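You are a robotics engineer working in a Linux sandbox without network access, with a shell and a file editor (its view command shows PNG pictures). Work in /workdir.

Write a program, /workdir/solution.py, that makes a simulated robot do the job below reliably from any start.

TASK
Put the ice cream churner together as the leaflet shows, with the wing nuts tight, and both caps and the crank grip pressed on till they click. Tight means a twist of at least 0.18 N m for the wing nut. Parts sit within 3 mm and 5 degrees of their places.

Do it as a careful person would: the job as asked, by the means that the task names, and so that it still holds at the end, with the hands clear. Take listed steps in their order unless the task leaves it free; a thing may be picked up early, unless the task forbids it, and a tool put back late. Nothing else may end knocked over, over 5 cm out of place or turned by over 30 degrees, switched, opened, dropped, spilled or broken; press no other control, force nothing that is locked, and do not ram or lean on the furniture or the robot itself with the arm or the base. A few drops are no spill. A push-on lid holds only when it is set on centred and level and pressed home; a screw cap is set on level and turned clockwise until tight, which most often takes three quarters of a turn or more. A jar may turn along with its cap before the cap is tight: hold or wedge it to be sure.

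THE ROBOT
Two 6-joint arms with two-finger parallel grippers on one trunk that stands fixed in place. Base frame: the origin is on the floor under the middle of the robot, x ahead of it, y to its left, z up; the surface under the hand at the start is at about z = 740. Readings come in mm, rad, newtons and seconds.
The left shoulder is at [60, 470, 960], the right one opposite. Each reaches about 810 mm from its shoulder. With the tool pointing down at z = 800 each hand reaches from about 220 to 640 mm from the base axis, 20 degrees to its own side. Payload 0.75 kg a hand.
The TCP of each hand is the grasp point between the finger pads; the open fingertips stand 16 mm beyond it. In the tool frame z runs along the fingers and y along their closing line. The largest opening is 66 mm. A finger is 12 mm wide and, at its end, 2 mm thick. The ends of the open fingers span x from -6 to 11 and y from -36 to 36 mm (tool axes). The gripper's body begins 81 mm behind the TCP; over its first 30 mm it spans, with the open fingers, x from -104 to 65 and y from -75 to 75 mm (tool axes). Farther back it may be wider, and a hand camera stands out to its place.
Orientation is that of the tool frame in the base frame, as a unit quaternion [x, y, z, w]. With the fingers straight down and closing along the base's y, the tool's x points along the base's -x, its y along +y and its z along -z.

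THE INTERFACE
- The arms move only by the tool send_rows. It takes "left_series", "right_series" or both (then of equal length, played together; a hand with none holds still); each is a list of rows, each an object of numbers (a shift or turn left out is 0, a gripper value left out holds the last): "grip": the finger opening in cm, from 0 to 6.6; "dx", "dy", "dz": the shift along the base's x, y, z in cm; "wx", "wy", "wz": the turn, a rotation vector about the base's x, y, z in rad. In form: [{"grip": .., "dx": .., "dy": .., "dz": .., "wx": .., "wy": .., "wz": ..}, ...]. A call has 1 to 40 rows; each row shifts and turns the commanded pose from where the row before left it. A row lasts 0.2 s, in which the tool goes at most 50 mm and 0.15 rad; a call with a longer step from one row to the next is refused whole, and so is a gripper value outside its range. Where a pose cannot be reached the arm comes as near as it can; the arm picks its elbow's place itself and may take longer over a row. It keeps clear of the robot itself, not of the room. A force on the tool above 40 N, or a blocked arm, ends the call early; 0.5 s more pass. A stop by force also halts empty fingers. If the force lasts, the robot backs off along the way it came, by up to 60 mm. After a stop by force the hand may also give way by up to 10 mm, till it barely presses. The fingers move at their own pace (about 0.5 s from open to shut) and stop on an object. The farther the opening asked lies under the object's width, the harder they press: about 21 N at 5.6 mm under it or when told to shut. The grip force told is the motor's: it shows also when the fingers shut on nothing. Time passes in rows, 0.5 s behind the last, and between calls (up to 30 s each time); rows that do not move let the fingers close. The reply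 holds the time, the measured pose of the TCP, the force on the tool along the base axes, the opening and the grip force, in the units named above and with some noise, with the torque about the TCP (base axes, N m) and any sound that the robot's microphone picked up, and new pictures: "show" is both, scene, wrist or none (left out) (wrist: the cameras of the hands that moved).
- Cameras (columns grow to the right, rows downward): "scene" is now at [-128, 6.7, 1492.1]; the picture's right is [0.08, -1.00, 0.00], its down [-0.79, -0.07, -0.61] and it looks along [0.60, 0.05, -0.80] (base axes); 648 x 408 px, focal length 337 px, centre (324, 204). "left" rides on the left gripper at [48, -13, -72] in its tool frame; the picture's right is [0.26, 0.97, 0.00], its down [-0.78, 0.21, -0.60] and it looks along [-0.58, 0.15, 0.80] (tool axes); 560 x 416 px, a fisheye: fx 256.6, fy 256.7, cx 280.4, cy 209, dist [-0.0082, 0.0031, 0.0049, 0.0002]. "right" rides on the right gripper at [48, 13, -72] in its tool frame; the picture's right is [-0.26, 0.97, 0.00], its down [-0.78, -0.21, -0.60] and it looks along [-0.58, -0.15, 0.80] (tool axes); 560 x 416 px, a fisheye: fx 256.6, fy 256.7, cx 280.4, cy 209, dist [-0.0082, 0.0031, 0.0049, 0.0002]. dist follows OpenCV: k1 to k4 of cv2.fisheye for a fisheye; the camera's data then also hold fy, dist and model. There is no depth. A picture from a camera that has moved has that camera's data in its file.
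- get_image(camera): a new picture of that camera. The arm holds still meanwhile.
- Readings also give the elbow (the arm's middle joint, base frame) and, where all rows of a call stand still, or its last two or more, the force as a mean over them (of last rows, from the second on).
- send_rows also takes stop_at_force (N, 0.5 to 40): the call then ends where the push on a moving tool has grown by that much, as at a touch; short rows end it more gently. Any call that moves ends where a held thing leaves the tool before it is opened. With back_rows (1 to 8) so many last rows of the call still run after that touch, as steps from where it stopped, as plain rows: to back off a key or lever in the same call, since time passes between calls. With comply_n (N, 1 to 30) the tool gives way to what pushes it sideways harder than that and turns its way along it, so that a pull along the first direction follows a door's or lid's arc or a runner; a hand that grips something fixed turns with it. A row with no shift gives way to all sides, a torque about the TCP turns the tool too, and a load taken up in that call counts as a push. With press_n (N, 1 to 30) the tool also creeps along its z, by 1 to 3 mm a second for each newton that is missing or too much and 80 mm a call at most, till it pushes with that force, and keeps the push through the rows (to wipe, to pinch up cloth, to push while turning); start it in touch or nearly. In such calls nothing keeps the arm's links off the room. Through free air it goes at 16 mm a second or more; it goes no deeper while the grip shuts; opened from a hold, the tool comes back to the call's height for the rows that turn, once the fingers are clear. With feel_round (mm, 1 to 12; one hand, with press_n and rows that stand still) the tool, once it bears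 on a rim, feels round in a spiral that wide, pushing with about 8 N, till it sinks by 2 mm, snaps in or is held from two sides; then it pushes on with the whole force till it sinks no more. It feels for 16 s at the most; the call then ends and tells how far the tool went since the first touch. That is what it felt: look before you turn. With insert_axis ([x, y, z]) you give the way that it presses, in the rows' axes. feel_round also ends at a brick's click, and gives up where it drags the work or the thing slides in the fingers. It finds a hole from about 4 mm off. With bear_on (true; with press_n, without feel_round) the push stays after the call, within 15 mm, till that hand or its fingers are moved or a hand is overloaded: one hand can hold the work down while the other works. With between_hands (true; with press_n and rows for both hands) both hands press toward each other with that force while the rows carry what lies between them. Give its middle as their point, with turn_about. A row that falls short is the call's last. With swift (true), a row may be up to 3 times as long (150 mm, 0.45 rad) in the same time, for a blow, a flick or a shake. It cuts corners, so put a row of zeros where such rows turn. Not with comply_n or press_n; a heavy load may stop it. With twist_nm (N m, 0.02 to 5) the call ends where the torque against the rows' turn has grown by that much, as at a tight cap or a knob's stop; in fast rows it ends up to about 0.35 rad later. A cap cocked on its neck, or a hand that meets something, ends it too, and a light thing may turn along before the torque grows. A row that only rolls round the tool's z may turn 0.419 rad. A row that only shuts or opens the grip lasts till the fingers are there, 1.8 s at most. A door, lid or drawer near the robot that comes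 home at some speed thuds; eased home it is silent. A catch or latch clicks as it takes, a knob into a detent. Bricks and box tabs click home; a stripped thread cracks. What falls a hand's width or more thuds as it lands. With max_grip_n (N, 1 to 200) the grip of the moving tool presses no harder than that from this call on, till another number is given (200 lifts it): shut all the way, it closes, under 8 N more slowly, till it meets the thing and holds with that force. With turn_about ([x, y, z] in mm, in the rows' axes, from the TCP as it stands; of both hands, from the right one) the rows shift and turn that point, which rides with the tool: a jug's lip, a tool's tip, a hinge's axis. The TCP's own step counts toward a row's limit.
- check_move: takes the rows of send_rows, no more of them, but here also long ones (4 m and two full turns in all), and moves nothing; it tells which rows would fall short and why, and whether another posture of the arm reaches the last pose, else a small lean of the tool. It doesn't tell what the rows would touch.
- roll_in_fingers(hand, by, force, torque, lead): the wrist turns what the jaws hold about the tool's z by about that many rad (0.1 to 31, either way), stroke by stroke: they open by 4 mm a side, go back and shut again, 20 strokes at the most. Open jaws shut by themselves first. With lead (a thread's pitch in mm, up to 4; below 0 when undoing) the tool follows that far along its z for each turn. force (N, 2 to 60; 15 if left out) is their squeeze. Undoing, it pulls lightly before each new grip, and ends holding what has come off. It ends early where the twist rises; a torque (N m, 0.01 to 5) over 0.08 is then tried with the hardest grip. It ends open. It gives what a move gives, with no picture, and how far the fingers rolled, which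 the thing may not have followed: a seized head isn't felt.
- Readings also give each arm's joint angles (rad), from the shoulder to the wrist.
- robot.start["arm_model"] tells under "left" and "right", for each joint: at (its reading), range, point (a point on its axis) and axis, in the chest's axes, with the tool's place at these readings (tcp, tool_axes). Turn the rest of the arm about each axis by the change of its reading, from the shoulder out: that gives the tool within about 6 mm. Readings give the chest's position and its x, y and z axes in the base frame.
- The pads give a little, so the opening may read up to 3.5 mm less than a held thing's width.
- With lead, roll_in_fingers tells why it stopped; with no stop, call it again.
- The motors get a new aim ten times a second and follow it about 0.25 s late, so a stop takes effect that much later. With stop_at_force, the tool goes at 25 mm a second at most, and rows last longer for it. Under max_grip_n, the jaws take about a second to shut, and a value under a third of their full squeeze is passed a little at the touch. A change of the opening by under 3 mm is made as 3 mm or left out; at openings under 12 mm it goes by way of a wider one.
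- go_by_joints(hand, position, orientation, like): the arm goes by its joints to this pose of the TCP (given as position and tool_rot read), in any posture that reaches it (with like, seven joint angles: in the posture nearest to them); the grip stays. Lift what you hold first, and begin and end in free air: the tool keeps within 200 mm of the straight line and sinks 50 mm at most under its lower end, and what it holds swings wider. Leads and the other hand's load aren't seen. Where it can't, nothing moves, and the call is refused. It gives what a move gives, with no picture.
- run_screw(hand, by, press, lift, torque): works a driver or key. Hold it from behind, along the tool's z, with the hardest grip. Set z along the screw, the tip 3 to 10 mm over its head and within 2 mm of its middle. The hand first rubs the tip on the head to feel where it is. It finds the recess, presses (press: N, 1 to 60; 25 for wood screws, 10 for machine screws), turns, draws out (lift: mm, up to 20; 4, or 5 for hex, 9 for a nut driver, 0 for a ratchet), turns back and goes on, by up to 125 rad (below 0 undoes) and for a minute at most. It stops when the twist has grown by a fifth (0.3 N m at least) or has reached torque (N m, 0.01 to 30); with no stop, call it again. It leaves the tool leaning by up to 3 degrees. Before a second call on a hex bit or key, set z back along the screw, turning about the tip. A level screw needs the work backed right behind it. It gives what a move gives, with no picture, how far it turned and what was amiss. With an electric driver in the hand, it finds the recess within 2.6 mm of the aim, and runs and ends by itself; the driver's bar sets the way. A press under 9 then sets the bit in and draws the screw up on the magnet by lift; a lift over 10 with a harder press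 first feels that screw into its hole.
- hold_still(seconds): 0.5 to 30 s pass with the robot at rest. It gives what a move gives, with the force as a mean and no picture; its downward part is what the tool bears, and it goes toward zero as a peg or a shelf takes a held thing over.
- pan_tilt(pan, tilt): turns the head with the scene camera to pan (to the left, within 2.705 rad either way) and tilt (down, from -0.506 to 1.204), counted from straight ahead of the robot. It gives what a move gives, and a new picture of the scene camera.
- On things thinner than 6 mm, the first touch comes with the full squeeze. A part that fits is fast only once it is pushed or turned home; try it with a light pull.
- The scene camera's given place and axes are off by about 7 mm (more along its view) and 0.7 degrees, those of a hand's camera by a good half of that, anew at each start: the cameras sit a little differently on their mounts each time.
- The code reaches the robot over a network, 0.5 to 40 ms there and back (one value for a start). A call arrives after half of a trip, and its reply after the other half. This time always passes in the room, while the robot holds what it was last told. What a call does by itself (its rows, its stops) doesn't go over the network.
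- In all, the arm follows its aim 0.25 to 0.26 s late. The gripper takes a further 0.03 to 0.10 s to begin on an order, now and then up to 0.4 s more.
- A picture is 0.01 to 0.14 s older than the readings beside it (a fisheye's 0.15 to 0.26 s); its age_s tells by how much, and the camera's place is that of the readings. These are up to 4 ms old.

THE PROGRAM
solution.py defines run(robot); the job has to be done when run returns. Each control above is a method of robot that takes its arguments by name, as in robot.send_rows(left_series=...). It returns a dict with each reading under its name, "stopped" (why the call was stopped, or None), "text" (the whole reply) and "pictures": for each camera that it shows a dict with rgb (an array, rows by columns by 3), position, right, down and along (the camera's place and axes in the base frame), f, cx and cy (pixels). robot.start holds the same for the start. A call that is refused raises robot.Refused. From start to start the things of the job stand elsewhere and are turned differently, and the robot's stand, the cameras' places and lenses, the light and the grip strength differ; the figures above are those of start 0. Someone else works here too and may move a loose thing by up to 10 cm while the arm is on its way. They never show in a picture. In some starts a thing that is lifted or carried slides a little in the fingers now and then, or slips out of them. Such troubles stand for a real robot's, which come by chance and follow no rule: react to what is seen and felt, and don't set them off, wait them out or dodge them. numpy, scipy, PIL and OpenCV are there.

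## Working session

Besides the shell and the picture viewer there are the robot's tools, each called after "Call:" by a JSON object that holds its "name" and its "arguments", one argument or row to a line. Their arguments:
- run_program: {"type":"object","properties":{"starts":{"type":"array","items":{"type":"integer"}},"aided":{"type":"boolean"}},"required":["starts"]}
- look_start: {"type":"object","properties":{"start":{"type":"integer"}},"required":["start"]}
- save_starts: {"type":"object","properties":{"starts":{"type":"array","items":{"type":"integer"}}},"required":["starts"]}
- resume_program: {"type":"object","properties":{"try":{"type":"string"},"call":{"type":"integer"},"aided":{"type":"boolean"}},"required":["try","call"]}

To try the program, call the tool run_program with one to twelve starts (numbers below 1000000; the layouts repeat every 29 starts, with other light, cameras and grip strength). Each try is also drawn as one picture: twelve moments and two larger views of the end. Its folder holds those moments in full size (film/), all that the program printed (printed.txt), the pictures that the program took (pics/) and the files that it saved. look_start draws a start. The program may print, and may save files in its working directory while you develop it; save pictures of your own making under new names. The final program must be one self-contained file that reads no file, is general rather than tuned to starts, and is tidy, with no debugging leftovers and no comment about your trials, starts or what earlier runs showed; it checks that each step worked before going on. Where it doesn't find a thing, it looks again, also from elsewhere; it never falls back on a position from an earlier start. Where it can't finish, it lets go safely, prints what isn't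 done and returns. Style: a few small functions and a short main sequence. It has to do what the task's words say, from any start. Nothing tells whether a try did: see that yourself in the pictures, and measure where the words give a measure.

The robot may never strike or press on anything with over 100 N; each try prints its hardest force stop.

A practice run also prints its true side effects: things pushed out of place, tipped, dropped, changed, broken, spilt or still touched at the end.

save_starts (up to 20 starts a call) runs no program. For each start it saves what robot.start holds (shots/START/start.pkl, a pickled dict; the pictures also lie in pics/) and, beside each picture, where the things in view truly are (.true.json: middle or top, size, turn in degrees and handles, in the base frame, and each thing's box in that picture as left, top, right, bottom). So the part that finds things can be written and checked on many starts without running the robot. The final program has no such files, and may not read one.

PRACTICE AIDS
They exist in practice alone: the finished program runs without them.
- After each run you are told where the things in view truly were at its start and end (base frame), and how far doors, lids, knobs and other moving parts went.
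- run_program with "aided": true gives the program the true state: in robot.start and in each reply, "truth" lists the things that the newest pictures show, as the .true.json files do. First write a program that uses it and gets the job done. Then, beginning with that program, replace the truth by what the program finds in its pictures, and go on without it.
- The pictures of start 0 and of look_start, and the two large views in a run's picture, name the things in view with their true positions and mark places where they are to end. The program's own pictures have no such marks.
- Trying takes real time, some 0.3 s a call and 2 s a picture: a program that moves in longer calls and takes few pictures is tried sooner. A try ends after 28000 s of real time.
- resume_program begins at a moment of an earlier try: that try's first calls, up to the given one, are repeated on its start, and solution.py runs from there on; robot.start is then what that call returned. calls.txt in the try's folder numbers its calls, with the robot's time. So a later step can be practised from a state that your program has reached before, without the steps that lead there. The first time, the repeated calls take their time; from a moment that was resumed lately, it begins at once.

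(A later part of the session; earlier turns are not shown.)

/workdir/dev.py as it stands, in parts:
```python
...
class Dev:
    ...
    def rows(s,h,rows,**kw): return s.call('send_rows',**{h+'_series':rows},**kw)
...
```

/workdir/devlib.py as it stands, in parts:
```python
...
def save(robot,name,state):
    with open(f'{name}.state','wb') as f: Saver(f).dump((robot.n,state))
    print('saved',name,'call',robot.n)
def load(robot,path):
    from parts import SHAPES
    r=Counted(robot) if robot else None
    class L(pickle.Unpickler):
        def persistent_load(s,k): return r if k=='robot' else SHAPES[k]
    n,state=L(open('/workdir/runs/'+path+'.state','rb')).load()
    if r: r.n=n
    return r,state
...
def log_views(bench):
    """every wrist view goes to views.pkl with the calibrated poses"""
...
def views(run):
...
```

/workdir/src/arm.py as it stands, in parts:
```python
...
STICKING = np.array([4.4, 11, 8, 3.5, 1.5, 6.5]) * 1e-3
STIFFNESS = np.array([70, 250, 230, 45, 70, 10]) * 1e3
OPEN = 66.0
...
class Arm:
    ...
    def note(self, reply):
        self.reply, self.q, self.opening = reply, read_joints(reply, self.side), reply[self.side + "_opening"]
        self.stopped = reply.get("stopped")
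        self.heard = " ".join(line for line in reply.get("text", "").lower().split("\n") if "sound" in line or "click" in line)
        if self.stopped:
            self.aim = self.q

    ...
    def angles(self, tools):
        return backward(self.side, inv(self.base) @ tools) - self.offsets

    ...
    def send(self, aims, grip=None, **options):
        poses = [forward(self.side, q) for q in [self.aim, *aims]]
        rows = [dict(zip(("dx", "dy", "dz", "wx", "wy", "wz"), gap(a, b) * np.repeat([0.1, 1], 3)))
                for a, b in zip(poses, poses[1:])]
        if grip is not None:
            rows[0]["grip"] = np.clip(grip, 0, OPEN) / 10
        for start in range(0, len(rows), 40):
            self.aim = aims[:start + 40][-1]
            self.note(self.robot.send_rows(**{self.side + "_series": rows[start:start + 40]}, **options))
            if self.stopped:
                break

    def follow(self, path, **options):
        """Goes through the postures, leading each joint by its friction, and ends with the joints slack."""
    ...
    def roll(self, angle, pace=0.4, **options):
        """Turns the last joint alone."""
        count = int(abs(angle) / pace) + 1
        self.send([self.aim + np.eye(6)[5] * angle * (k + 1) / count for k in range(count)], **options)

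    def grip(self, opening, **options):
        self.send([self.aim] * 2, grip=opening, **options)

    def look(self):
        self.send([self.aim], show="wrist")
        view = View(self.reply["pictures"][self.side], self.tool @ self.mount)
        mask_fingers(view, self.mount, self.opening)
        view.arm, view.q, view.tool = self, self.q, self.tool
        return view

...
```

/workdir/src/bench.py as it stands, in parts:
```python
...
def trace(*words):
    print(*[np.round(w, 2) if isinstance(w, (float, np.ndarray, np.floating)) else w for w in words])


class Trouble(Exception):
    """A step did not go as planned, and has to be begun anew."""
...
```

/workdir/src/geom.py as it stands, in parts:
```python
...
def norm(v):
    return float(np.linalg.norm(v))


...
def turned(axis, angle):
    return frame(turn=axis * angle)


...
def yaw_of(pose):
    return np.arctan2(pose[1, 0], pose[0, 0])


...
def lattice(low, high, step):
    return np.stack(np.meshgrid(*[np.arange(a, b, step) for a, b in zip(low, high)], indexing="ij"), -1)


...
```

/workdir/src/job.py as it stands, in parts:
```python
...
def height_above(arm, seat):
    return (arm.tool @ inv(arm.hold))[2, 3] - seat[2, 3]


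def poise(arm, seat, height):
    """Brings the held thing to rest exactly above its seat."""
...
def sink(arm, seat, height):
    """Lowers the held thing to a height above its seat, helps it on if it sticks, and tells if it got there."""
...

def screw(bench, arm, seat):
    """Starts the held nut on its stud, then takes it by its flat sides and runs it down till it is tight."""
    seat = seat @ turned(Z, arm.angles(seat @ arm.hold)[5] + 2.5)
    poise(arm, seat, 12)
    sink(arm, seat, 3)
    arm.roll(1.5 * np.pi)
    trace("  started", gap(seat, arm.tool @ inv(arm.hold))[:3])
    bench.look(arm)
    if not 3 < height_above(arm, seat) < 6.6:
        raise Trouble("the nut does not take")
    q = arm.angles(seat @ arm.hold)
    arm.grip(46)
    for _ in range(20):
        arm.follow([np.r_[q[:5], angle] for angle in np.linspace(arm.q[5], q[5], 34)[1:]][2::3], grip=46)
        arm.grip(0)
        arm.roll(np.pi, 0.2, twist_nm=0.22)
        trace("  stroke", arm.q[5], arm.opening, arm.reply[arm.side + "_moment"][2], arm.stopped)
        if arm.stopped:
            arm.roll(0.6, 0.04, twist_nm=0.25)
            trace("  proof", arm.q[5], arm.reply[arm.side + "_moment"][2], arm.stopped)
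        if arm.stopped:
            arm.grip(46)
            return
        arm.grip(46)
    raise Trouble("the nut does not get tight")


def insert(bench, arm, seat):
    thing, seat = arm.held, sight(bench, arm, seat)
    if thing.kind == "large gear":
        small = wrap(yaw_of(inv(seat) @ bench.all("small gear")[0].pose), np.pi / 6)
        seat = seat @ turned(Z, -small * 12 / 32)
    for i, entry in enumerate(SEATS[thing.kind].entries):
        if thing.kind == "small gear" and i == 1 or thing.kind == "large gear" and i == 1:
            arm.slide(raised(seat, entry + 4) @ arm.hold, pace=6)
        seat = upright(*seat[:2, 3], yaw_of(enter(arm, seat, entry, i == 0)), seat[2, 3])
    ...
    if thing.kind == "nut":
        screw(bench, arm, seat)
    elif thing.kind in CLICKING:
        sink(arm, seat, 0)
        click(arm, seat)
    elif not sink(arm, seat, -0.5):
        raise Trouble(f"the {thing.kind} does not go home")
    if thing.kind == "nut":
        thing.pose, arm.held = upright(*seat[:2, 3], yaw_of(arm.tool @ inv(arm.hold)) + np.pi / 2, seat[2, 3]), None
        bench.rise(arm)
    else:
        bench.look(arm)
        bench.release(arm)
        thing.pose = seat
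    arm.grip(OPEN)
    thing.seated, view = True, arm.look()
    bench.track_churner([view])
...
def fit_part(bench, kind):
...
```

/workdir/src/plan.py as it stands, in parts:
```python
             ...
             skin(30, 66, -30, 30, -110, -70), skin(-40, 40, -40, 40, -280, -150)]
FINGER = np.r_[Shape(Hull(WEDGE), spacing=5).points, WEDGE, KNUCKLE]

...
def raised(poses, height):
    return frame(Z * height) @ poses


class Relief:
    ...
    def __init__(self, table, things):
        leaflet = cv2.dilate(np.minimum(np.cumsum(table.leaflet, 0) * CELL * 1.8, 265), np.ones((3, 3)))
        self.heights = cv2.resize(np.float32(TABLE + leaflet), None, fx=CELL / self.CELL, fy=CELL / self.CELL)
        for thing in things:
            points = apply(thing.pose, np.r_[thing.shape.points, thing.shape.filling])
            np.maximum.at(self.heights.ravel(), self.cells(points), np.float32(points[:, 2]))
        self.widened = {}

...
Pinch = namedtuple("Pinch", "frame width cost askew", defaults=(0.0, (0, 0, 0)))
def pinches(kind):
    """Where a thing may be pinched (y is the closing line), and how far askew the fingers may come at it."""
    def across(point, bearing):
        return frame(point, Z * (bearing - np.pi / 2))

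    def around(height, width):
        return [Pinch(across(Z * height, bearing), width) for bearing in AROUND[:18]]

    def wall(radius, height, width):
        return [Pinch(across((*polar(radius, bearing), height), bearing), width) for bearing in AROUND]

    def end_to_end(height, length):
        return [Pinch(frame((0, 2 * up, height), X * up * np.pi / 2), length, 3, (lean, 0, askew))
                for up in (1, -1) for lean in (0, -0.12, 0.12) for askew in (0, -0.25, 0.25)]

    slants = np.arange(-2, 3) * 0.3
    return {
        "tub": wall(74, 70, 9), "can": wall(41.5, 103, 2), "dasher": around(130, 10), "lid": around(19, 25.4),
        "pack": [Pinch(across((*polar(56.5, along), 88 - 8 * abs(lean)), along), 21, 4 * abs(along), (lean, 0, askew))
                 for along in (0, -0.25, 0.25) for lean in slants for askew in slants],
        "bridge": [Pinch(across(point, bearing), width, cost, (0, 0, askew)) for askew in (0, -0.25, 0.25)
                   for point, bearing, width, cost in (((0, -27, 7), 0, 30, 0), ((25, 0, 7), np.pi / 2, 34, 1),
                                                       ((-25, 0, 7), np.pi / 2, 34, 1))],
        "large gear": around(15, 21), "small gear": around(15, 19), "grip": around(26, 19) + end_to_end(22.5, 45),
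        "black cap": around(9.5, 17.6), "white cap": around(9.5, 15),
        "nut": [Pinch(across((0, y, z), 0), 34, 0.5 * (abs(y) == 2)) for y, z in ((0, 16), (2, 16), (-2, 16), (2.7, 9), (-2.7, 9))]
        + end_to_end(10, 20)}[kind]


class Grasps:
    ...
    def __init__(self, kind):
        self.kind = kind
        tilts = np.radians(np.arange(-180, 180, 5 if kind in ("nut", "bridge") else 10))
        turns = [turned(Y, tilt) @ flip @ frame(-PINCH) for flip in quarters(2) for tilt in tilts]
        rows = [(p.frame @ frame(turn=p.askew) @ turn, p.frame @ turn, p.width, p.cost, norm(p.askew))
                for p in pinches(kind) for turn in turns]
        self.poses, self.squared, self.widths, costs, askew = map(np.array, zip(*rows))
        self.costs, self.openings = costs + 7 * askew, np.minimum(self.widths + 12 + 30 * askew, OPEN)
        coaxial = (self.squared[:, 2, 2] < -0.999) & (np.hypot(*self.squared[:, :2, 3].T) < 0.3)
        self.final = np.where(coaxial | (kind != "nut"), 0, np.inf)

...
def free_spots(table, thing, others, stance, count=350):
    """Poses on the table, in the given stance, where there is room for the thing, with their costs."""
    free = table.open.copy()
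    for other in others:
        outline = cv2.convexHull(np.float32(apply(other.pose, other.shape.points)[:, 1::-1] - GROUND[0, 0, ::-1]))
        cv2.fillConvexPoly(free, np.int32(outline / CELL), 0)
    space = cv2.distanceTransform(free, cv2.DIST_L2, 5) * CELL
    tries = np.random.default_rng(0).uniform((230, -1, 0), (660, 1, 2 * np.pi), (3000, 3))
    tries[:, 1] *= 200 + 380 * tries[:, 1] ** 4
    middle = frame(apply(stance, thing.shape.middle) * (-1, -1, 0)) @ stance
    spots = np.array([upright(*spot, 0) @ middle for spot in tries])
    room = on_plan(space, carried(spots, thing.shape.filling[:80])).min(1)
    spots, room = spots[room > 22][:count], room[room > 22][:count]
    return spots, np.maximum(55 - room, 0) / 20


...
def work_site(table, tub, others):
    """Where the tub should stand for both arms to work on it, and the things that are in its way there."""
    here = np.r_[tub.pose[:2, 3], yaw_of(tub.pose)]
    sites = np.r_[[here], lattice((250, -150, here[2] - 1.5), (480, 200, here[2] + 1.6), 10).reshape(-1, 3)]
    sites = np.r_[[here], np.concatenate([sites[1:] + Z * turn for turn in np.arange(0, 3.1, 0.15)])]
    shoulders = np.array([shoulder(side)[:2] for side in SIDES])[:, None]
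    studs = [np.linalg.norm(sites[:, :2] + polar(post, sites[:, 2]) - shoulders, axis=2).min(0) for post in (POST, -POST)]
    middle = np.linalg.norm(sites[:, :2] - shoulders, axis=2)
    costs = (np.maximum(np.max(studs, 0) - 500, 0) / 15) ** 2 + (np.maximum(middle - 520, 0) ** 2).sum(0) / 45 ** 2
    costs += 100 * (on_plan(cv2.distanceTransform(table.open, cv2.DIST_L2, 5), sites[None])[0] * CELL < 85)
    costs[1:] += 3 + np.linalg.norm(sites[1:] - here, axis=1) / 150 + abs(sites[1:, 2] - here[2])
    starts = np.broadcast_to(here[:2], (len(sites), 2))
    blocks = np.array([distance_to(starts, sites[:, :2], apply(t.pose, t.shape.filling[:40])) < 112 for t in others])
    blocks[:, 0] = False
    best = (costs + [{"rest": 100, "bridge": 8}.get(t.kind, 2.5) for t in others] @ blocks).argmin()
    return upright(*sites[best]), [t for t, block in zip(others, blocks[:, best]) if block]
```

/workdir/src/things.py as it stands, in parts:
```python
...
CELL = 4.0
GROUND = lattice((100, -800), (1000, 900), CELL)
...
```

Call:
{"name": "run_program", "arguments": {
  "starts": [5]
}}

```text
start 5: the program ran to its end; ended at 8 s after 32 calls; force stops 0; side effects: none; picture: runs/027_start5/film.png
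truly, at the start (base frame, mm): churn tub middle [325.0, 117.0, 823.0], turned -166.0 degrees; cold pack middle [513.0, 512.0, 789.0], turned -180.0 degrees; cold pack middle [361.0, 560.0, 789.0], turned -32.0 degrees; cold pack middle [556.0, 394.0, 789.0], turned 128.0 degrees; cold pack middle [467.0, 275.0, 789.0], turned 129.0 degrees; churn can middle [395.0, 439.0, 797.0], turned 8.0 degrees; churn dasher middle [246.0, 289.0, 826.0], turned 177.0 degrees; churn lid middle [240.0, 470.0, 753.0], turned -116.0 degrees; churn bridge middle [472.0, -157.0, 773.0], turned -83.0 degrees; small gear middle [521.0, 47.0, 750.0], turned 56.0 degrees; large gear middle [345.0, -238.0, 754.0], turned -1.0 degrees; wing nut middle [265.0, -362.0, 746.0], turned 109.0 degrees; wing nut middle [290.0, -91.0, 746.0], turned 53.0 degrees; white shaft cap middle [411.0, -12.0, 748.0], turned -27.0 degrees; black axle cap middle [371.0, -340.0, 748.0], turned 75.0 degrees; wooden crank grip middle [304.0, -150.0, 749.0], turned -178.0 degrees
truly, at the end (base frame, mm): churn tub middle [325.0, 117.0, 823.0], turned -166.0 degrees; cold pack middle [513.0, 512.0, 789.0], turned -180.0 degrees; cold pack middle [361.0, 560.0, 789.0], turned -32.0 degrees; cold pack middle [556.0, 394.0, 789.0], turned 128.0 degrees; cold pack middle [467.0, 275.0, 789.0], turned 129.0 degrees; churn can middle [395.0, 439.0, 797.0], turned 8.0 degrees; churn dasher middle [246.0, 289.0, 826.0], turned 177.0 degrees; churn lid middle [240.0, 470.0, 753.0], turned -116.0 degrees; churn bridge middle [472.0, -157.0, 773.0], turned -83.0 degrees; small gear middle [521.0, 47.0, 750.0], turned 56.0 degrees; large gear middle [345.0, -238.0, 754.0], turned -1.0 degrees; wing nut middle [265.0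, -362.0, 746.0], turned 109.0 degrees; wing nut middle [290.0, -91.0, 746.0], turned 53.0 degrees; white shaft cap middle [411.0, -12.0, 748.0], turned -27.0 degrees; black axle cap middle [371.0, -340.0, 748.0], turned 75.0 degrees; wooden crank grip middle [304.0, -150.0, 749.0], turned -178.0 degrees
t by 7.0 mm 
-100 3.0 830 190 right hand would fall short: row 22, 23, 24, 25, 26, 27, 28, 29, 30, 31, 32, 33, 34, 35, 36, 37, 38 (row 22: the arm would meet the robot's body; short by 3.0 mm and 0.0 
-100 3.0 880 None every row is in reach
-100 3.0 940 None every row is in reach
-330 0 750 239 right hand would fall short: row 15, 16, 17, 18, 19, 20, 21, 22, 23, 24, 25, 26, 27, 28, 29, 30, 31, 32, 33, 34, 35, 36, 37, 38 (row 15: the arm would meet the robot's bo
-330 0 790 197 right hand would fall short: row 21, 22, 23, 24, 25, 26, 27, 28, 29, 30, 31, 32, 33, 34, 35, 36, 37, 38 (row 21: the arm would meet the robot's body; short by 7.0 mm and 
-330 0 830 183 right hand would fall short: row 23, 24, 25, 26, 27, 28, 29, 30, 31, 32, 33, 34, 35, 36, 37, 38 (row 23: the arm would meet the robot's body; short by 8.0 mm and 0.0 rad;
-330 0 880 99 right hand would fall short: row 35, 36, 37, 38 (row 35: the arm would meet the robot's body; short by 3.0 mm and 0.0 rad; no clear posture reaches the last pose from her
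-330 0 940 None every row is in reach
-330 1.57 750 246 right hand would fall short: row 14, 15, 16, 17, 18, 19, 20, 21, 22, 23, 24, 25, 26, 27, 28, 29, 30, 31, 32, 33, 34, 35, 36, 37, 38 (row 14: the arm would meet the robot'
-330 1.57 790 232 right hand would fall short: row 16, 17, 18, 19, 20, 21, 22, 23, 24, 25, 26, 27, 28, 29, 30, 31, 32, 33, 34, 35, 36, 37, 38 (row 16: the arm would meet the robot's body; 
-330 1.57 830 218 right hand would fall short: row 18, 19, 20, 21, 22, 23, 24, 25, 26, 27, 28, 29, 30, 31, 32, 33, 34, 35, 36, 37, 38 (row 18: the arm would meet the robot's body; short by
-330 1.57 880 None every row is in reach
-330 1.57 940 None every row is in reach
-330 3.0 750 211 right hand would fall short: row 19, 20, 21, 22, 23, 24, 25, 26, 27, 28, 29, 30, 31, 32, 33, 34, 35, 36, 37, 38 (row 19: the arm would meet the robot's body; short by 5.0
-330 3.0 790 204 right hand would fall short: row 20, 21, 22, 23, 24, 25, 26, 27, 28, 29, 30, 31, 32, 33, 34, 35, 36, 37, 38 (row 20: the arm would meet the robot's body; short by 7.0 mm 
-330 3.0 830 190 right hand would fall short: row 22, 23, 24, 25, 26, 27, 28, 29, 30, 31, 32, 33, 34, 35, 36, 37, 38 (row 22: the arm would meet the robot's body; short by 3.0 mm and 0.0 
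-330 3.0 880 92 right hand would fall short: row 36, 37, 38 (row 36: the arm would meet the robot's body; short by 9.0 mm and 0.0 rad; no clear posture reaches the last pose from here)
-330 3.0 940 None every row is in reach
```

```bash
cd /workdir; cut -c1-60 runs/027_start5/printed.txt | tail -30; head -c 700 runs/027_start5/printed.txt
```

```text
-100 0 750 239 right hand would fall short: row 15, 16, 17, 
-100 0 790 197 right hand would fall short: row 21, 22, 23, 
-100 0 830 183 right hand would fall short: row 23, 24, 25, 
-100 0 880 None every row is in reach
-100 0 940 None every row is in reach
-100 1.57 750 246 right hand would fall short: row 14, 15, 1
-100 1.57 790 232 right hand would fall short: row 16, 17, 1
-100 1.57 830 218 right hand would fall short: row 18, 19, 2
-100 1.57 880 None every row is in reach
-100 1.57 940 None every row is in reach
-100 3.0 750 211 right hand would fall short: row 19, 20, 21
-100 3.0 790 204 right hand would fall short: row 20, 21, 22
-100 3.0 830 190 right hand would fall short: row 22, 23, 24
-100 3.0 880 None every row is in reach
-100 3.0 940 None every row is in reach
-330 0 750 239 right hand would fall short: row 15, 16, 17, 
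-330 0 790 197 right hand would fall short: row 21, 22, 23, 
-330 0 830 183 right hand would fall short: row 23, 24, 25, 
-330 0 880 99 right hand would fall short: row 35, 36, 37, 3
-330 0 940 None every row is in reach
-330 1.57 750 246 right hand would fall short: row 14, 15, 1
-330 1.57 790 232 right hand would fall short: row 16, 17, 1
-330 1.57 830 218 right hand would fall short: row 18, 19, 2
-330 1.57 880 None every row is in reach
-330 1.57 940 None every row is in reach
-330 3.0 750 211 right hand would fall short: row 19, 20, 21
-330 3.0 790 204 right hand would fall short: row 20, 21, 22
-330 3.0 830 190 right hand would fall short: row 22, 23, 24
-330 3.0 880 92 right hand would fall short: row 36, 37, 38 
-330 3.0 940 None every row is in reach
{'stopped': None, 'text': "right hand would fall short: row 15, 16, 17, 18, 19, 20, 21, 22, 23, 24, 25, 26, 27, 28, 29, 30, 31, 32, 33, 34, 35, 36, 37, 38 (row 15: the arm would meet the robot's body; short by 5.0 mm and 0.0 rad; no clear posture reaches the last pose from here)", 'right hand would fall short': "row 15, 16, 17, 18, 19, 20, 21, 22, 23, 24, 25, 26, 27, 28, 29, 30, 31, 32, 33, 34, 35, 36, 37, 38 (row 15: the arm would meet the robot's body; short by 5.0 mm and 0.0 rad; no clear posture reaches the last pose from here)", 'pictures': {}}
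-100 0 750 239 right hand would fall short: row 15, 16, 17, 18, 19, 20, 21, 22, 23, 24, 25, 26, 27, 28, 29, 30, 31, 32, 33, 34, 35, 36, 37, 38 (
```

```bash
cd /workdir; python3 - <<'E'
import re
p='src/arm.py'; s=open(p).read()
s=s.replace('''        self.stopped = reply.get("stopped")
''','''        self.stopped = reply.get("stopped") or ("out of reach" if "out of reach" in reply.get("text", "") else None)
''')
s=s.replace('''        rows = [dict(zip(("dx", "dy", "dz", "wx", "wy", "wz"), gap(a, b) * np.repeat([0.1, 1], 3)))
                for a, b in zip(poses, poses[1:])]
        if grip is not None:
            rows[0]["grip"] = np.clip(grip, 0, OPEN) / 10
        for start in range(0, len(rows), 40):
            self.aim = aims[:start + 40][-1]
            self.note(self.robot.send_rows(**{self.side + "_series": rows[start:start + 40]}, **options))
            if self.stopped:
                break
''','''        rows = []
        for start, end, turn in zip(poses, poses[1:], np.diff([self.aim, *aims], axis=0)):
            step = gap(start, end)
            count = int(max(norm(step[:3]) / 48, norm(step[3:]) / (0.145 if turn[:5].any() else 0.41))) + 1
            rows += [dict(zip(("dx", "dy", "dz", "wx", "wy", "wz"), step * np.repeat([0.1, 1], 3) / count))] * count
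        if grip is not None:
            rows[0] = {**rows[0], "grip": np.clip(grip, 0, OPEN) / 10}
        self.aim = aims[-1]
        for start in range(0, len(rows), 40):
            self.note(self.robot.send_rows(**{self.side + "_series": rows[start:start + 40]}, **options))
            if self.stopped:
                break
''')
s=s.replace("45, 70, 10]) * 1e3","45, 70, 30]) * 1e3")
open(p,'w').write(s)
p='src/plan.py'; s=open(p).read()
s=s.replace('''        self.heights = cv2.resize(np.float32(TABLE + leaflet), None, fx=CELL / self.CELL, fy=CELL / self.CELL)
''','''        fixed = np.where(GROUND[..., 0] < DECK[0], DECK[1], TABLE + leaflet)
        self.heights = cv2.resize(np.float32(fixed), None, fx=CELL / self.CELL, fy=CELL / self.CELL)
''')
s=s.replace('''FINGER = np.r_''','''DECK = (180, 850)  # how far ahead and how high up the hands keep off the robot's own deck
FINGER = np.r_''')
s=s.replace("lattice((250, -150,","lattice((280, -150,").replace("uniform((230, -1, 0)","uniform((250, -1, 0)")
open(p,'w').write(s)
E
cat > solution.py <<'E'
import sys; sys.path.insert(0,'/workdir')
from devlib import *
from job import *
def run(robot):
    robot,bench=load(robot,'021_start5/bridge'); log_views(bench)
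    for t in bench.things: t.votes=0
    for i,kind in enumerate(['nut','nut','small gear','large gear','grip','black cap','white cap']):
        fit_part(bench,kind); save(robot,kind.split()[0]+str(i),bench)
E
```

```text
(no output)
```

Call:
{"name": "resume_program", "arguments": {
  "try": "021_start5",
  "call": 278
}}

```text
start 5: the program crashed; ended at 727 s after 31 calls; force stops 0; side effects: ch nut1 is still touched; picture: runs/028_start5/film.png
truly, at the start (base frame, mm): churn tub middle [325.0, 117.0, 823.0], turned -166.0 degrees; cold pack middle [513.0, 512.0, 789.0], turned -180.0 degrees; cold pack middle [361.0, 560.0, 789.0], turned -32.0 degrees; cold pack middle [556.0, 394.0, 789.0], turned 128.0 degrees; cold pack middle [467.0, 275.0, 789.0], turned 129.0 degrees; churn can middle [395.0, 439.0, 797.0], turned 8.0 degrees; churn dasher middle [246.0, 289.0, 826.0], turned 177.0 degrees; churn lid middle [240.0, 470.0, 753.0], turned -116.0 degrees; churn bridge middle [472.0, -157.0, 773.0], turned -83.0 degrees; small gear middle [521.0, 47.0, 750.0], turned 56.0 degrees; large gear middle [345.0, -238.0, 754.0], turned -1.0 degrees; wing nut middle [265.0, -362.0, 746.0], turned 109.0 degrees; wing nut middle [290.0, -91.0, 746.0], turned 53.0 degrees; white shaft cap middle [411.0, -12.0, 748.0], turned -27.0 degrees; black axle cap middle [371.0, -340.0, 748.0], turned 75.0 degrees; wooden crank grip middle [304.0, -150.0, 749.0], turned -178.0 degrees
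truly, at the end (base frame, mm): churn tub middle [273.0, 42.0, 823.0], turned -163.0 degrees; cold pack middle [296.0, 87.0, 801.0], turned 62.0 degrees; cold pack middle [318.0, 16.0, 801.0], turned -28.0 degrees; cold pack middle [251.0, -5.0, 801.0], turned -117.0 degrees; cold pack middle [227.0, 65.0, 801.0], turned 154.0 degrees; churn can middle [273.0, 41.0, 809.0], turned 121.0 degrees; churn dasher middle [273.0, 41.0, 842.0], turned -73.0 degrees; churn lid middle [273.0, 41.0, 874.0], turned 59.0 degrees; churn bridge middle [282.0, 15.0, 906.0], turned 17.0 degrees; small gear middle [521.0, 47.0, 750.0], turned 56.0 degrees; large gear middle [345.0, -238.0, 754.0], turned -1.0 degrees; wing nut middle [265.0, -362.0, 746.0], turned 109.0 degrees; wing nut middle [396.0, -433.0, 780.0], turned -6.0 degrees; black axle cap middle [371.0, -340.0, 748.0], turned 75.0 degrees; wooden crank grip middle [304.0, -150.0, 749.0], turned -178.0 degrees; wooden rest middle [501.0, -121.0, 747.0], turned -119.0 degrees
carry nut right 6.5 [287.43 -88.61 746.13]
  see nut 0.8 [-0.31  0.09  0.82  0.86  0.06  0.37]
  shut 32.3 34 [ 0.91 -0.3   0.31] None
  hold 0.77 [-0.23 -0.09 -0.29  0.05 -0.14  0.09]
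  hold 0.79 [-0.06 -0.05  0.16 -0.45  0.23 -0.04]
  see nut 0.67 [ 0.11  1.36  0.67 -0.35  0.28 -0.12]
carry nut right 0.34 [ 395.12 -429.04  750.67]
  see nut 0.57 [ 0.33 -0.48  0.23 -0.72  0.27 -0.23]
  shut 30.3 34 [-0.07 -0.57 -0.45] None
  hold 0.76 [  2.59  -1.31   3.06  -1.34 -15.07   0.19]
Traceback (most recent call last):
  File "solution.py", line 8, in run
    fit_part(bench,kind); save(robot,kind.split()[0]+str(i),bench)
    ~~~~~~~~^^^^^^^^^^^^
  File "/workdir/src/job.py", line 185, in fit_part
    carry(bench, [t for t in bench.all(kind) if not t.seated], seats(bench, kind))
    ~~~~~^^^^^^^^^^^^^^^^^^^^^^^^^^^^^^^^^^^^^^^^^^^^^^^^^^^^^^^^^^^^^^^^^^^^^^^^^
  File "/workdir/src/job.py", line 161, in carry
    if place < len(goals):
       ^^^^^^^^^^^^^^^^^^
TypeError: '<' not supported between instances of 'NoneType' and 'int'
```

```bash
cd /workdir; python3 v.py 028_start5 nut; PAD=45 python3 v.py 028_start5 nut $(python3 -c "
from devlib import *
print(*list(views('028_start5'))[-6:])")
```

```text
[(281, None), (290, 'nut'), (292, 'nut'), (299, None), (303, None), (309, 'nut')]
```

View /workdir/tmp/a.png

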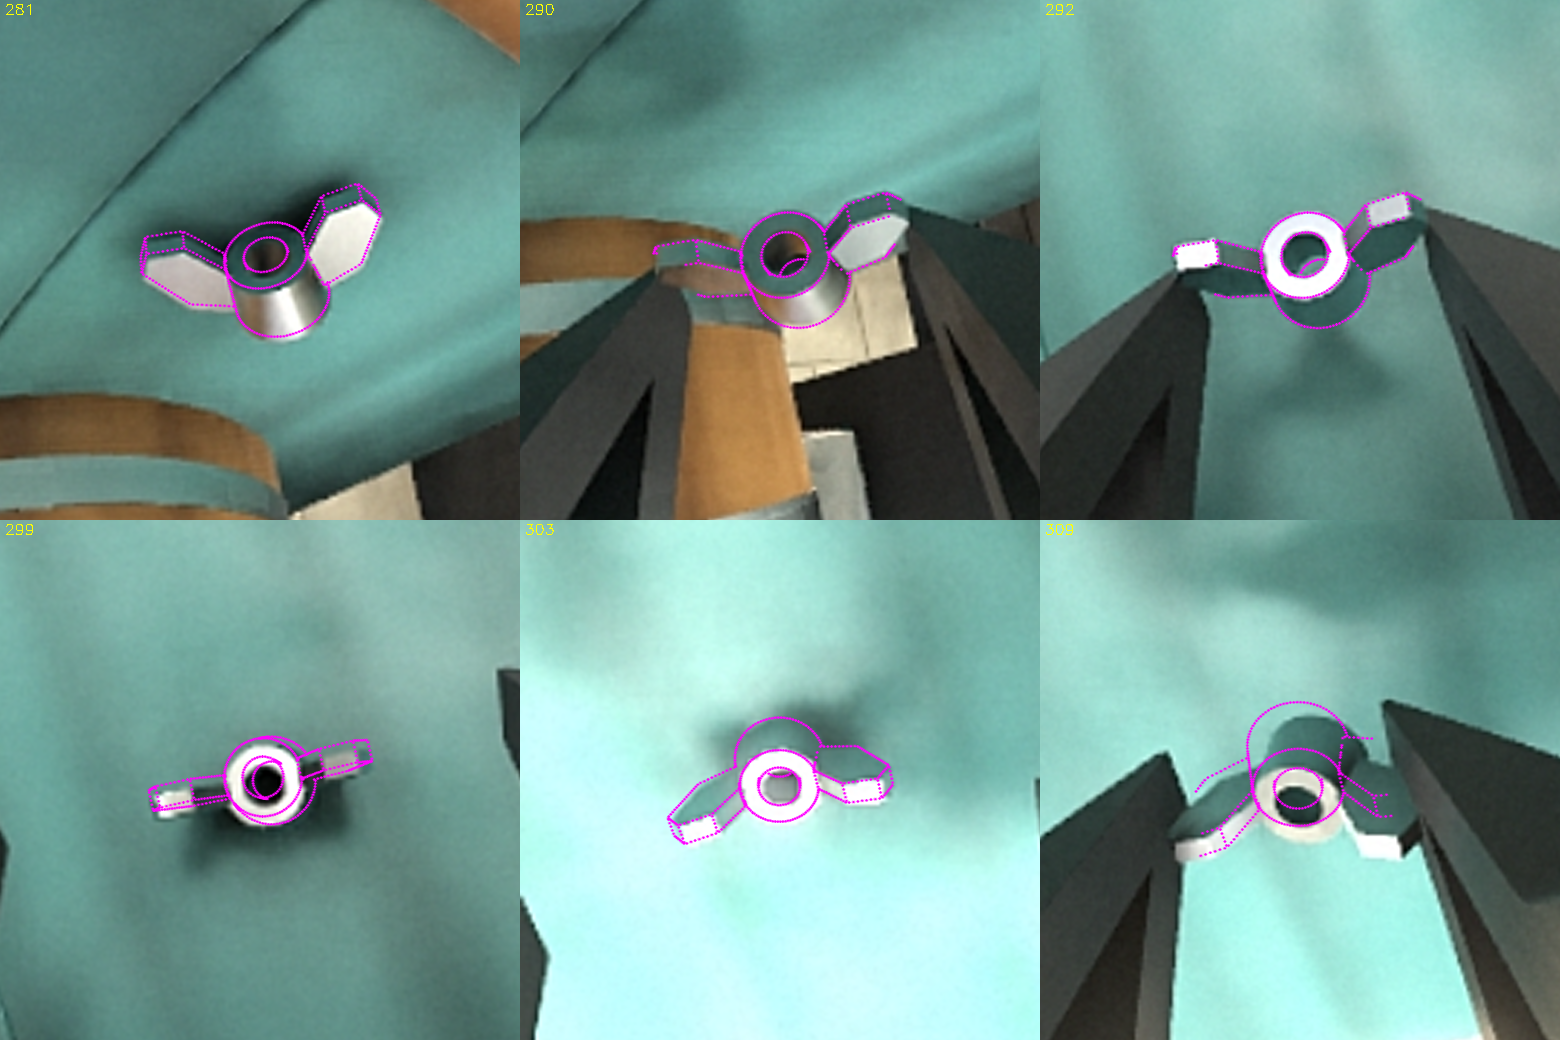

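```bash
cd /workdir; cat runs/025_start5/solution.py; cat runs/025_start5/printed.txt | head -60; cat runs/024_start5/solution.py
```

```text
import sys; sys.path.insert(0,'/workdir')
from devlib import *
from job import *
def run(robot):
    robot,(bench,tool)=load(robot,'024_start5/on'); log_views(bench)
    arm=bench.arms[1]
    def say(w): print(w,-gap(arm.tool,tool)[:3],'lag',round((arm.aim-arm.q)[5]*1e3),'q6',round(arm.q[5],2),arm.reply['right_moment'][2],arm.opening,arm.stopped,[l for l in arm.reply['text'].split('\n') if 'ound' in l or 'click' in l or 'crack' in l])
    arm.roll(4.6); say('first')
    q=arm.angles(tool); q[5]=arm.q[5]; arm.held=None
    arm.grip(46); arm.follow([q]); arm.roll(-1.5*np.pi); say('back')
    for k in range(14):
        arm.grip(0)
        if k<8: arm.roll(np.pi,twist_nm=0.25); say('roll')
        else:
            if k==8: save(robot,'near',(bench,tool))
            for i in range(8):
                arm.roll(np.pi/8,0.1); say('  slow')
                if (arm.aim-arm.q)[5]>0.045: break
            else: i=9
            if i<9: break
        if arm.stopped: break
        arm.grip(46); arm.roll(-np.pi)
    arm.look(); arm.roll(-0.05); arm.grip(46); arm.look()
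first [0.95 0.01 4.96] lag 11 q6 2.51 0.1 32.6 None []
back [ 0.32 -0.38 -1.09] lag -16 q6 -2.18 -0.07 45.6 None []
roll [ 0.85  0.13 -1.26] lag 11 q6 0.94 0.08 13.3 None []
roll [ 1.24 -0.22 -0.99] lag 14 q6 0.93 0.1 12.9 None []
roll [ 0.9  -0.62 -0.85] lag 12 q6 0.93 0.09 12.9 None []
roll [ 0.92 -0.59 -0.45] lag 14 q6 0.93 0.15 12.6 None []
roll [ 0.62 -0.38 -0.23] lag 14 q6 0.93 0.12 12.6 None []
roll [ 1.21 -0.48 -0.36] lag 11 q6 0.94 0.08 12.2 None []
roll [ 0.12 -0.7  -0.44] lag 3 q6 0.94 0.1 12.2 None []
roll [ 0.64 -0.39 -0.46] lag 13 q6 0.93 0.1 11.9 None []
saved near call 383
  slow [ 0.23 -0.57 -0.19] lag 5 q6 -1.81 0.08 11.9 None []
  slow [ 0.24 -0.46 -0.2 ] lag 6 q6 -1.42 0.06 11.9 None []
  slow [ 0.23 -0.46 -0.21] lag 6 q6 -1.02 0.11 11.9 None []
  slow [ 0.32 -0.4  -0.32] lag 9 q6 -0.63 0.07 11.9 None []
  slow [ 0.33 -0.37 -0.33] lag 7 q6 -0.24 0.02 11.9 None []
  slow [ 0.43 -0.39 -0.34] lag 5 q6 0.16 0.11 11.9 None []
  slow [ 0.41 -0.52 -0.35] lag 8 q6 0.55 0.11 11.9 None []
  slow [ 0.41 -0.61 -0.44] lag 7 q6 0.94 0.08 11.9 None []
  slow [-0.27 -0.58  0.29] lag 4 q6 -1.81 0.08 11.6 None []
  slow [-0.19 -0.35  0.31] lag 5 q6 -1.42 0.14 11.6 None []
  slow [-0.08 -0.07  0.22] lag 11 q6 -1.03 0.08 11.6 None []
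  slow [0.13 0.01 0.19] lag 7 q6 -0.63 0.07 11.6 None []
  slow [0.44 0.12 0.09] lag 7 q6 -0.24 0.12 11.6 None []
  slow [ 0.46 -0.25  0.19] lag 10 q6 0.15 0.14 11.6 None []
  slow [ 0.75 -0.45  0.08] lag 8 q6 0.55 0.07 11.6 None []
  slow [ 0.93 -0.66  0.07] lag 11 q6 0.94 0.08 11.6 None []
  slow [-0.01 -0.77  0.22] lag 7 q6 -1.81 0.1 11.6 None []
  slow [ 0.12 -0.66  0.12] lag 7 q6 -1.42 0.07 11.6 None []
  slow [ 0.12 -0.48  0.11] lag 9 q6 -1.03 0.12 11.6 None []
  slow [ 0.62 -0.4   0.38] lag 6 q6 -0.63 0.1 11.6 None []
  slow [ 0.73 -0.39  0.28] lag 4 q6 -0.24 0.16 11.6 None []
  slow [ 0.92 -0.09  0.48] lag 18 q6 0.14 0.38 11.6 None []
  slow [1.86 0.13 0.26] lag 21 q6 0.53 0.61 12.6 None []
  slow [1.38 1.11 0.56] lag 24 q6 0.92 0.67 12.2 None []
  slow [ 2.33 -0.34  0.8 ] lag 21 q6 -1.82 0.51 12.2 None []
  slow [ 7.61 -1.32  0.72] lag 21 q6 -1.43 0.57 11.9 None []
  slow [11.51 -2.48  0.76] lag 30 q6 -1.05 0.78 12.2 None []
  slow [19.32 -3.94  0.93] lag 45 q6 -0.67 1.08 12.6 None []
import sys; sys.path.insert(0,'/workdir')
from devlib import *
from job import *
def run(robot):
    robot,bench=load(robot,'023_start5/nut'); log_views(bench)
    arm=bench.arms[1]; b=bench.all('bridge')[0].pose; nut=arm.held
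    stud=min((apply(b,(s*POST,0,4)) for s in (1,-1)),key=lambda p:norm(p-arm.tool[:3,3]))
    seat=upright(*stud[:2],yaw_of(arm.tool@inv(arm.hold)),TABLE+POST_TOP+8)
    tool=seat@arm.hold; print(arm.q, arm.hold)
    def say(w): print(w,-gap(arm.tool,tool)[:3],'lag',(arm.aim-arm.q)*1e3,'q6',round(arm.q[5],2),arm.reply['right_wrist_force'],arm.reply['right_moment'],arm.opening,arm.stopped,arm.reply.get('sound'),[l for l in arm.reply['text'].split('\n') if 'ound' in l or 'click' in l])
    arm.slide(raised(tool,22)); arm.alight(raised(tool,12)); say('over'); bench.look(arm)
    for h in (7,4,1):
        arm.slide(raised(tool,h),pace=3); say(h)
    bench.look(arm); save(robot,'on',(bench,tool))
    print(arm.reply.keys())
    for k in range(12):
        for i in range(2):
            arm.roll(np.pi/2,0.27,twist_nm=0.25); say('roll')
            if arm.stopped: break
        if arm.stopped: break
        if k%3==0: bench.look(arm)
        arm.grip(44); arm.roll(-np.pi); arm.grip(0); say('again')
    bench.look(arm)
```

```bash
cd /workdir; python3 - <<'E'
p='src/plan.py'; s=open(p).read()
s=s.replace('''((0, 16), (2, 16), (-2, 16), (2.7, 9), (-2.7, 9))]
        + end_to_end(10, 20)}[kind]''','''((0, 16), (2, 16), (-2, 16), (2.7, 9), (-2.7, 9))]
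        + end_to_end(10, 20) + [Pinch(across(Z * 7.5, np.pi / 2), 14)]}[kind]''')
s=s.replace('''        coaxial = (self.squared[:, 2, 2] < -0.999) & (np.hypot(*self.squared[:, :2, 3].T) < 0.3)
        self.final = np.where(coaxial | (kind != "nut"), 0, np.inf)''','''        by_the_hub = (self.squared[:, 2, 2] < -0.999) & (self.widths < 15)
        self.final = np.where(by_the_hub | (kind != "nut"), 0, np.inf)''')
open(p,'w').write(s)
p='src/job.py'; s=open(p).read()
a=s.index('def screw('); b=s.index('def insert(')
s=s[:a]+'''def screw(bench, arm, seat):
    """Sets the held nut on its stud and runs it down by half turns till it is tight."""
    seat = seat @ turned(Z, arm.angles(seat @ arm.hold)[5] + 1.6)
    poise(arm, seat, 12)
    sink(arm, seat, 3)
    arm.roll(np.pi)
    trace("  started", gap(seat, arm.tool @ inv(arm.hold))[:3])
    bench.look(arm)
    trace("  started", gap(seat, arm.tool @ inv(arm.hold))[:3])
    if not 3 < height_above(arm, seat) < 6.8:
        raise Trouble("the nut does not take")
    q = arm.angles(raised(seat, 1) @ arm.hold)
    for _ in range(20):
        arm.grip(46)
        arm.follow([np.r_[q[:5], arm.q[5]]])
        arm.roll(q[5] - arm.aim[5])
        arm.grip(0)
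        arm.roll(np.pi, 0.2, twist_nm=0.22)
        trace("  stroke", arm.q[5], arm.opening, arm.reply[arm.side + "_moment"][2], arm.stopped, gap(seat, arm.tool @ inv(arm.hold))[:3])
        if arm.stopped:
            arm.roll(0.6, 0.04, twist_nm=0.25)
            trace("  proof", arm.q[5], arm.reply[arm.side + "_moment"][2], arm.stopped)
        if arm.stopped:
            arm.grip(46)
            return
    raise Trouble("the nut does not get tight")


'''+s[b:]
s=s.replace("yaw_of(arm.tool @ inv(arm.hold)) + np.pi / 2, seat[2, 3])","yaw_of(arm.tool @ inv(arm.hold)), seat[2, 3])")
open(p,'w').write(s)
E
```

```text
(no output)
```

Call:
{"name": "resume_program", "arguments": {
  "try": "021_start5",
  "call": 278
}}

```text
start 5: the program crashed; ended at 1191 s after 256 calls; force stops 0; side effects: ch wheel is still touched; picture: runs/029_start5/film.png
truly, at the start (base frame, mm): churn tub middle [325.0, 117.0, 823.0], turned -166.0 degrees; cold pack middle [513.0, 512.0, 789.0], turned -180.0 degrees; cold pack middle [361.0, 560.0, 789.0], turned -32.0 degrees; cold pack middle [556.0, 394.0, 789.0], turned 128.0 degrees; cold pack middle [467.0, 275.0, 789.0], turned 129.0 degrees; churn can middle [395.0, 439.0, 797.0], turned 8.0 degrees; churn dasher middle [246.0, 289.0, 826.0], turned 177.0 degrees; churn lid middle [240.0, 470.0, 753.0], turned -116.0 degrees; churn bridge middle [472.0, -157.0, 773.0], turned -83.0 degrees; small gear middle [521.0, 47.0, 750.0], turned 56.0 degrees; large gear middle [345.0, -238.0, 754.0], turned -1.0 degrees; wing nut middle [265.0, -362.0, 746.0], turned 109.0 degrees; wing nut middle [290.0, -91.0, 746.0], turned 53.0 degrees; white shaft cap middle [411.0, -12.0, 748.0], turned -27.0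 degrees; black axle cap middle [371.0, -340.0, 748.0], turned 75.0 degrees; wooden crank grip middle [304.0, -150.0, 749.0], turned -178.0 degrees
truly, at the end (base frame, mm): churn tub middle [273.0, 41.0, 823.0], turned -162.0 degrees; cold pack middle [295.0, 87.0, 801.0], turned 63.0 degrees; cold pack middle [318.0, 16.0, 801.0], turned -27.0 degrees; cold pack middle [251.0, -6.0, 801.0], turned -116.0 degrees; cold pack middle [226.0, 64.0, 801.0], turned 154.0 degrees; churn can middle [273.0, 41.0, 809.0], turned 121.0 degrees; churn dasher middle [273.0, 41.0, 842.0], turned -72.0 degrees; churn lid middle [273.0, 40.0, 874.0], turned 60.0 degrees; churn bridge middle [282.0, 17.0, 908.0], turned 18.0 degrees; small gear middle [273.0, 41.0, 907.0], turned 108.0 degrees; large gear middle [371.0, -5.0, 941.0], turned 17.0 degrees; wing nut middle [187.0, 13.0, 907.0], turned 154.0 degrees; wing nut middle [485.0, -296.0, 746.0], turned -129.0 degrees; black axle cap middle [371.0, -340.0, 748.0], turned 75.0 degrees; wooden crank grip middle [304.0, -150.0, 749.0], turned -178.0 degrees; wooden rest middle [501.0, -121.0, 747.0], turned -119.0 degrees
0.66  0.44] None
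  hold 0.71 [-0.67 -0.51 -0.13  0.11  0.6  -0.3 ]
   votes [27. -2. -2.] 27.0 0
  hold 0.68 [-0.01  0.05 -0.09  0.02  0.17  0.19]
   votes [27. -0. -1.] 27.0 0
  hold 0.69 [-0.04 -0.03  0.01  0.06  0.04 -0.19]
   votes [31. -2. -3.] 31.0 0
  hold 0.69 [-0.09  0.05  0.14  0.18 -0.16  0.23]
   votes [24.  0. -0.] 24.0 0
  churner 0.4 [ 0.41  0.24  0.28 -0.03  0.02 -0.39]
  see bridge 0.54 [ 1.57  0.12 -0.07 -3.3  -1.07 -0.23]
  over 34 [ 0.14  0.07 -0.79] None
  sink 24 [-0.77  0.26 22.94] None [0.1, -0.1, -0.5]
  hold 0.7 [ 0.03  0.   -0.04  0.03  0.02 -0.02]
   votes [26. -2. -2.] 26.0 0
  sink 11 [-1.17  0.16 12.  ] None [-1.3, 2.0, 0.1]
  sink -0.5 [-1.17 -0.93  0.66] None [-0.2, 2.7, -0.3]
  hold 0.69 [ 0.1  -0.08  0.02  0.08 -0.29 -0.38]
   votes [ 8. -3. -5.] 8.0 0
  churner 0.49 [-0.41 -0.2   0.05 -0.01 -0.01  0.07]
  see small gear 0.76 [-0.48 -1.11  0.75 -0.01 -0.03 -0.39]
saved small2 call 515
carry large gear right 0.33 [ 342.6  -234.68  754.  ]
  see large gear 0.71 [0.06 0.29 0.5  0.   0.01 0.11]
   votes [18. -0. -5.] -14.0 2
TROUBLE the large gear lies otherwise than thought
carry large gear right 0.33 [ 342.67 -234.39  754.5 ]
  see large gear 0.76 [ 0.25 -0.38  0.13 -0.02  0.01 -0.11]
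   votes [32. -2. -3.] 32.0 0
  shut 19.7 21 [ 1.5  -1.39  4.46] None
  hold 0.82 [ 0.9  -2.36 -0.28  0.21 -0.08 -1.84]
   votes [10.  0.  0.] 10.0 0
TROUBLE out of reach
Traceback (most recent call last):
  File "solution.py", line 8, in run
    fit_part(bench,kind); save(robot,kind.split()[0]+str(i),bench)
    ~~~~~~~~^^^^^^^^^^^^
  File "/workdir/src/job.py", line 186, in fit_part
    carry(bench, [t for t in bench.all(kind) if not t.seated], seats(bench, kind))
    ~~~~~^^^^^^^^^^^^^^^^^^^^^^^^^^^^^^^^^^^^^^^^^^^^^^^^^^^^^^^^^^^^^^^^^^^^^^^^^
  File "/workdir/src/job.py", line 163, in carry
    insert(bench, way.arm, goals[place])
    ~~~~~~^^^^^^^^^^^^^^^^^^^^^^^^^^^^^^
  File "/workdir/src/job.py", line 125, in insert
    thing, seat = arm.held, sight(bench, arm, seat)
                            ~~~~~^^^^^^^^^^^^^^^^^^
  File "/workdir/src/job.py", line 45, in sight
    bench.travel(arm, q)
    ~~~~~~~~~~~~^^^^^^^^
  File "/workdir/src/bench.py", line 58, in travel
    raise Trouble(arm.stopped)
bench.Trouble: out of reach
```

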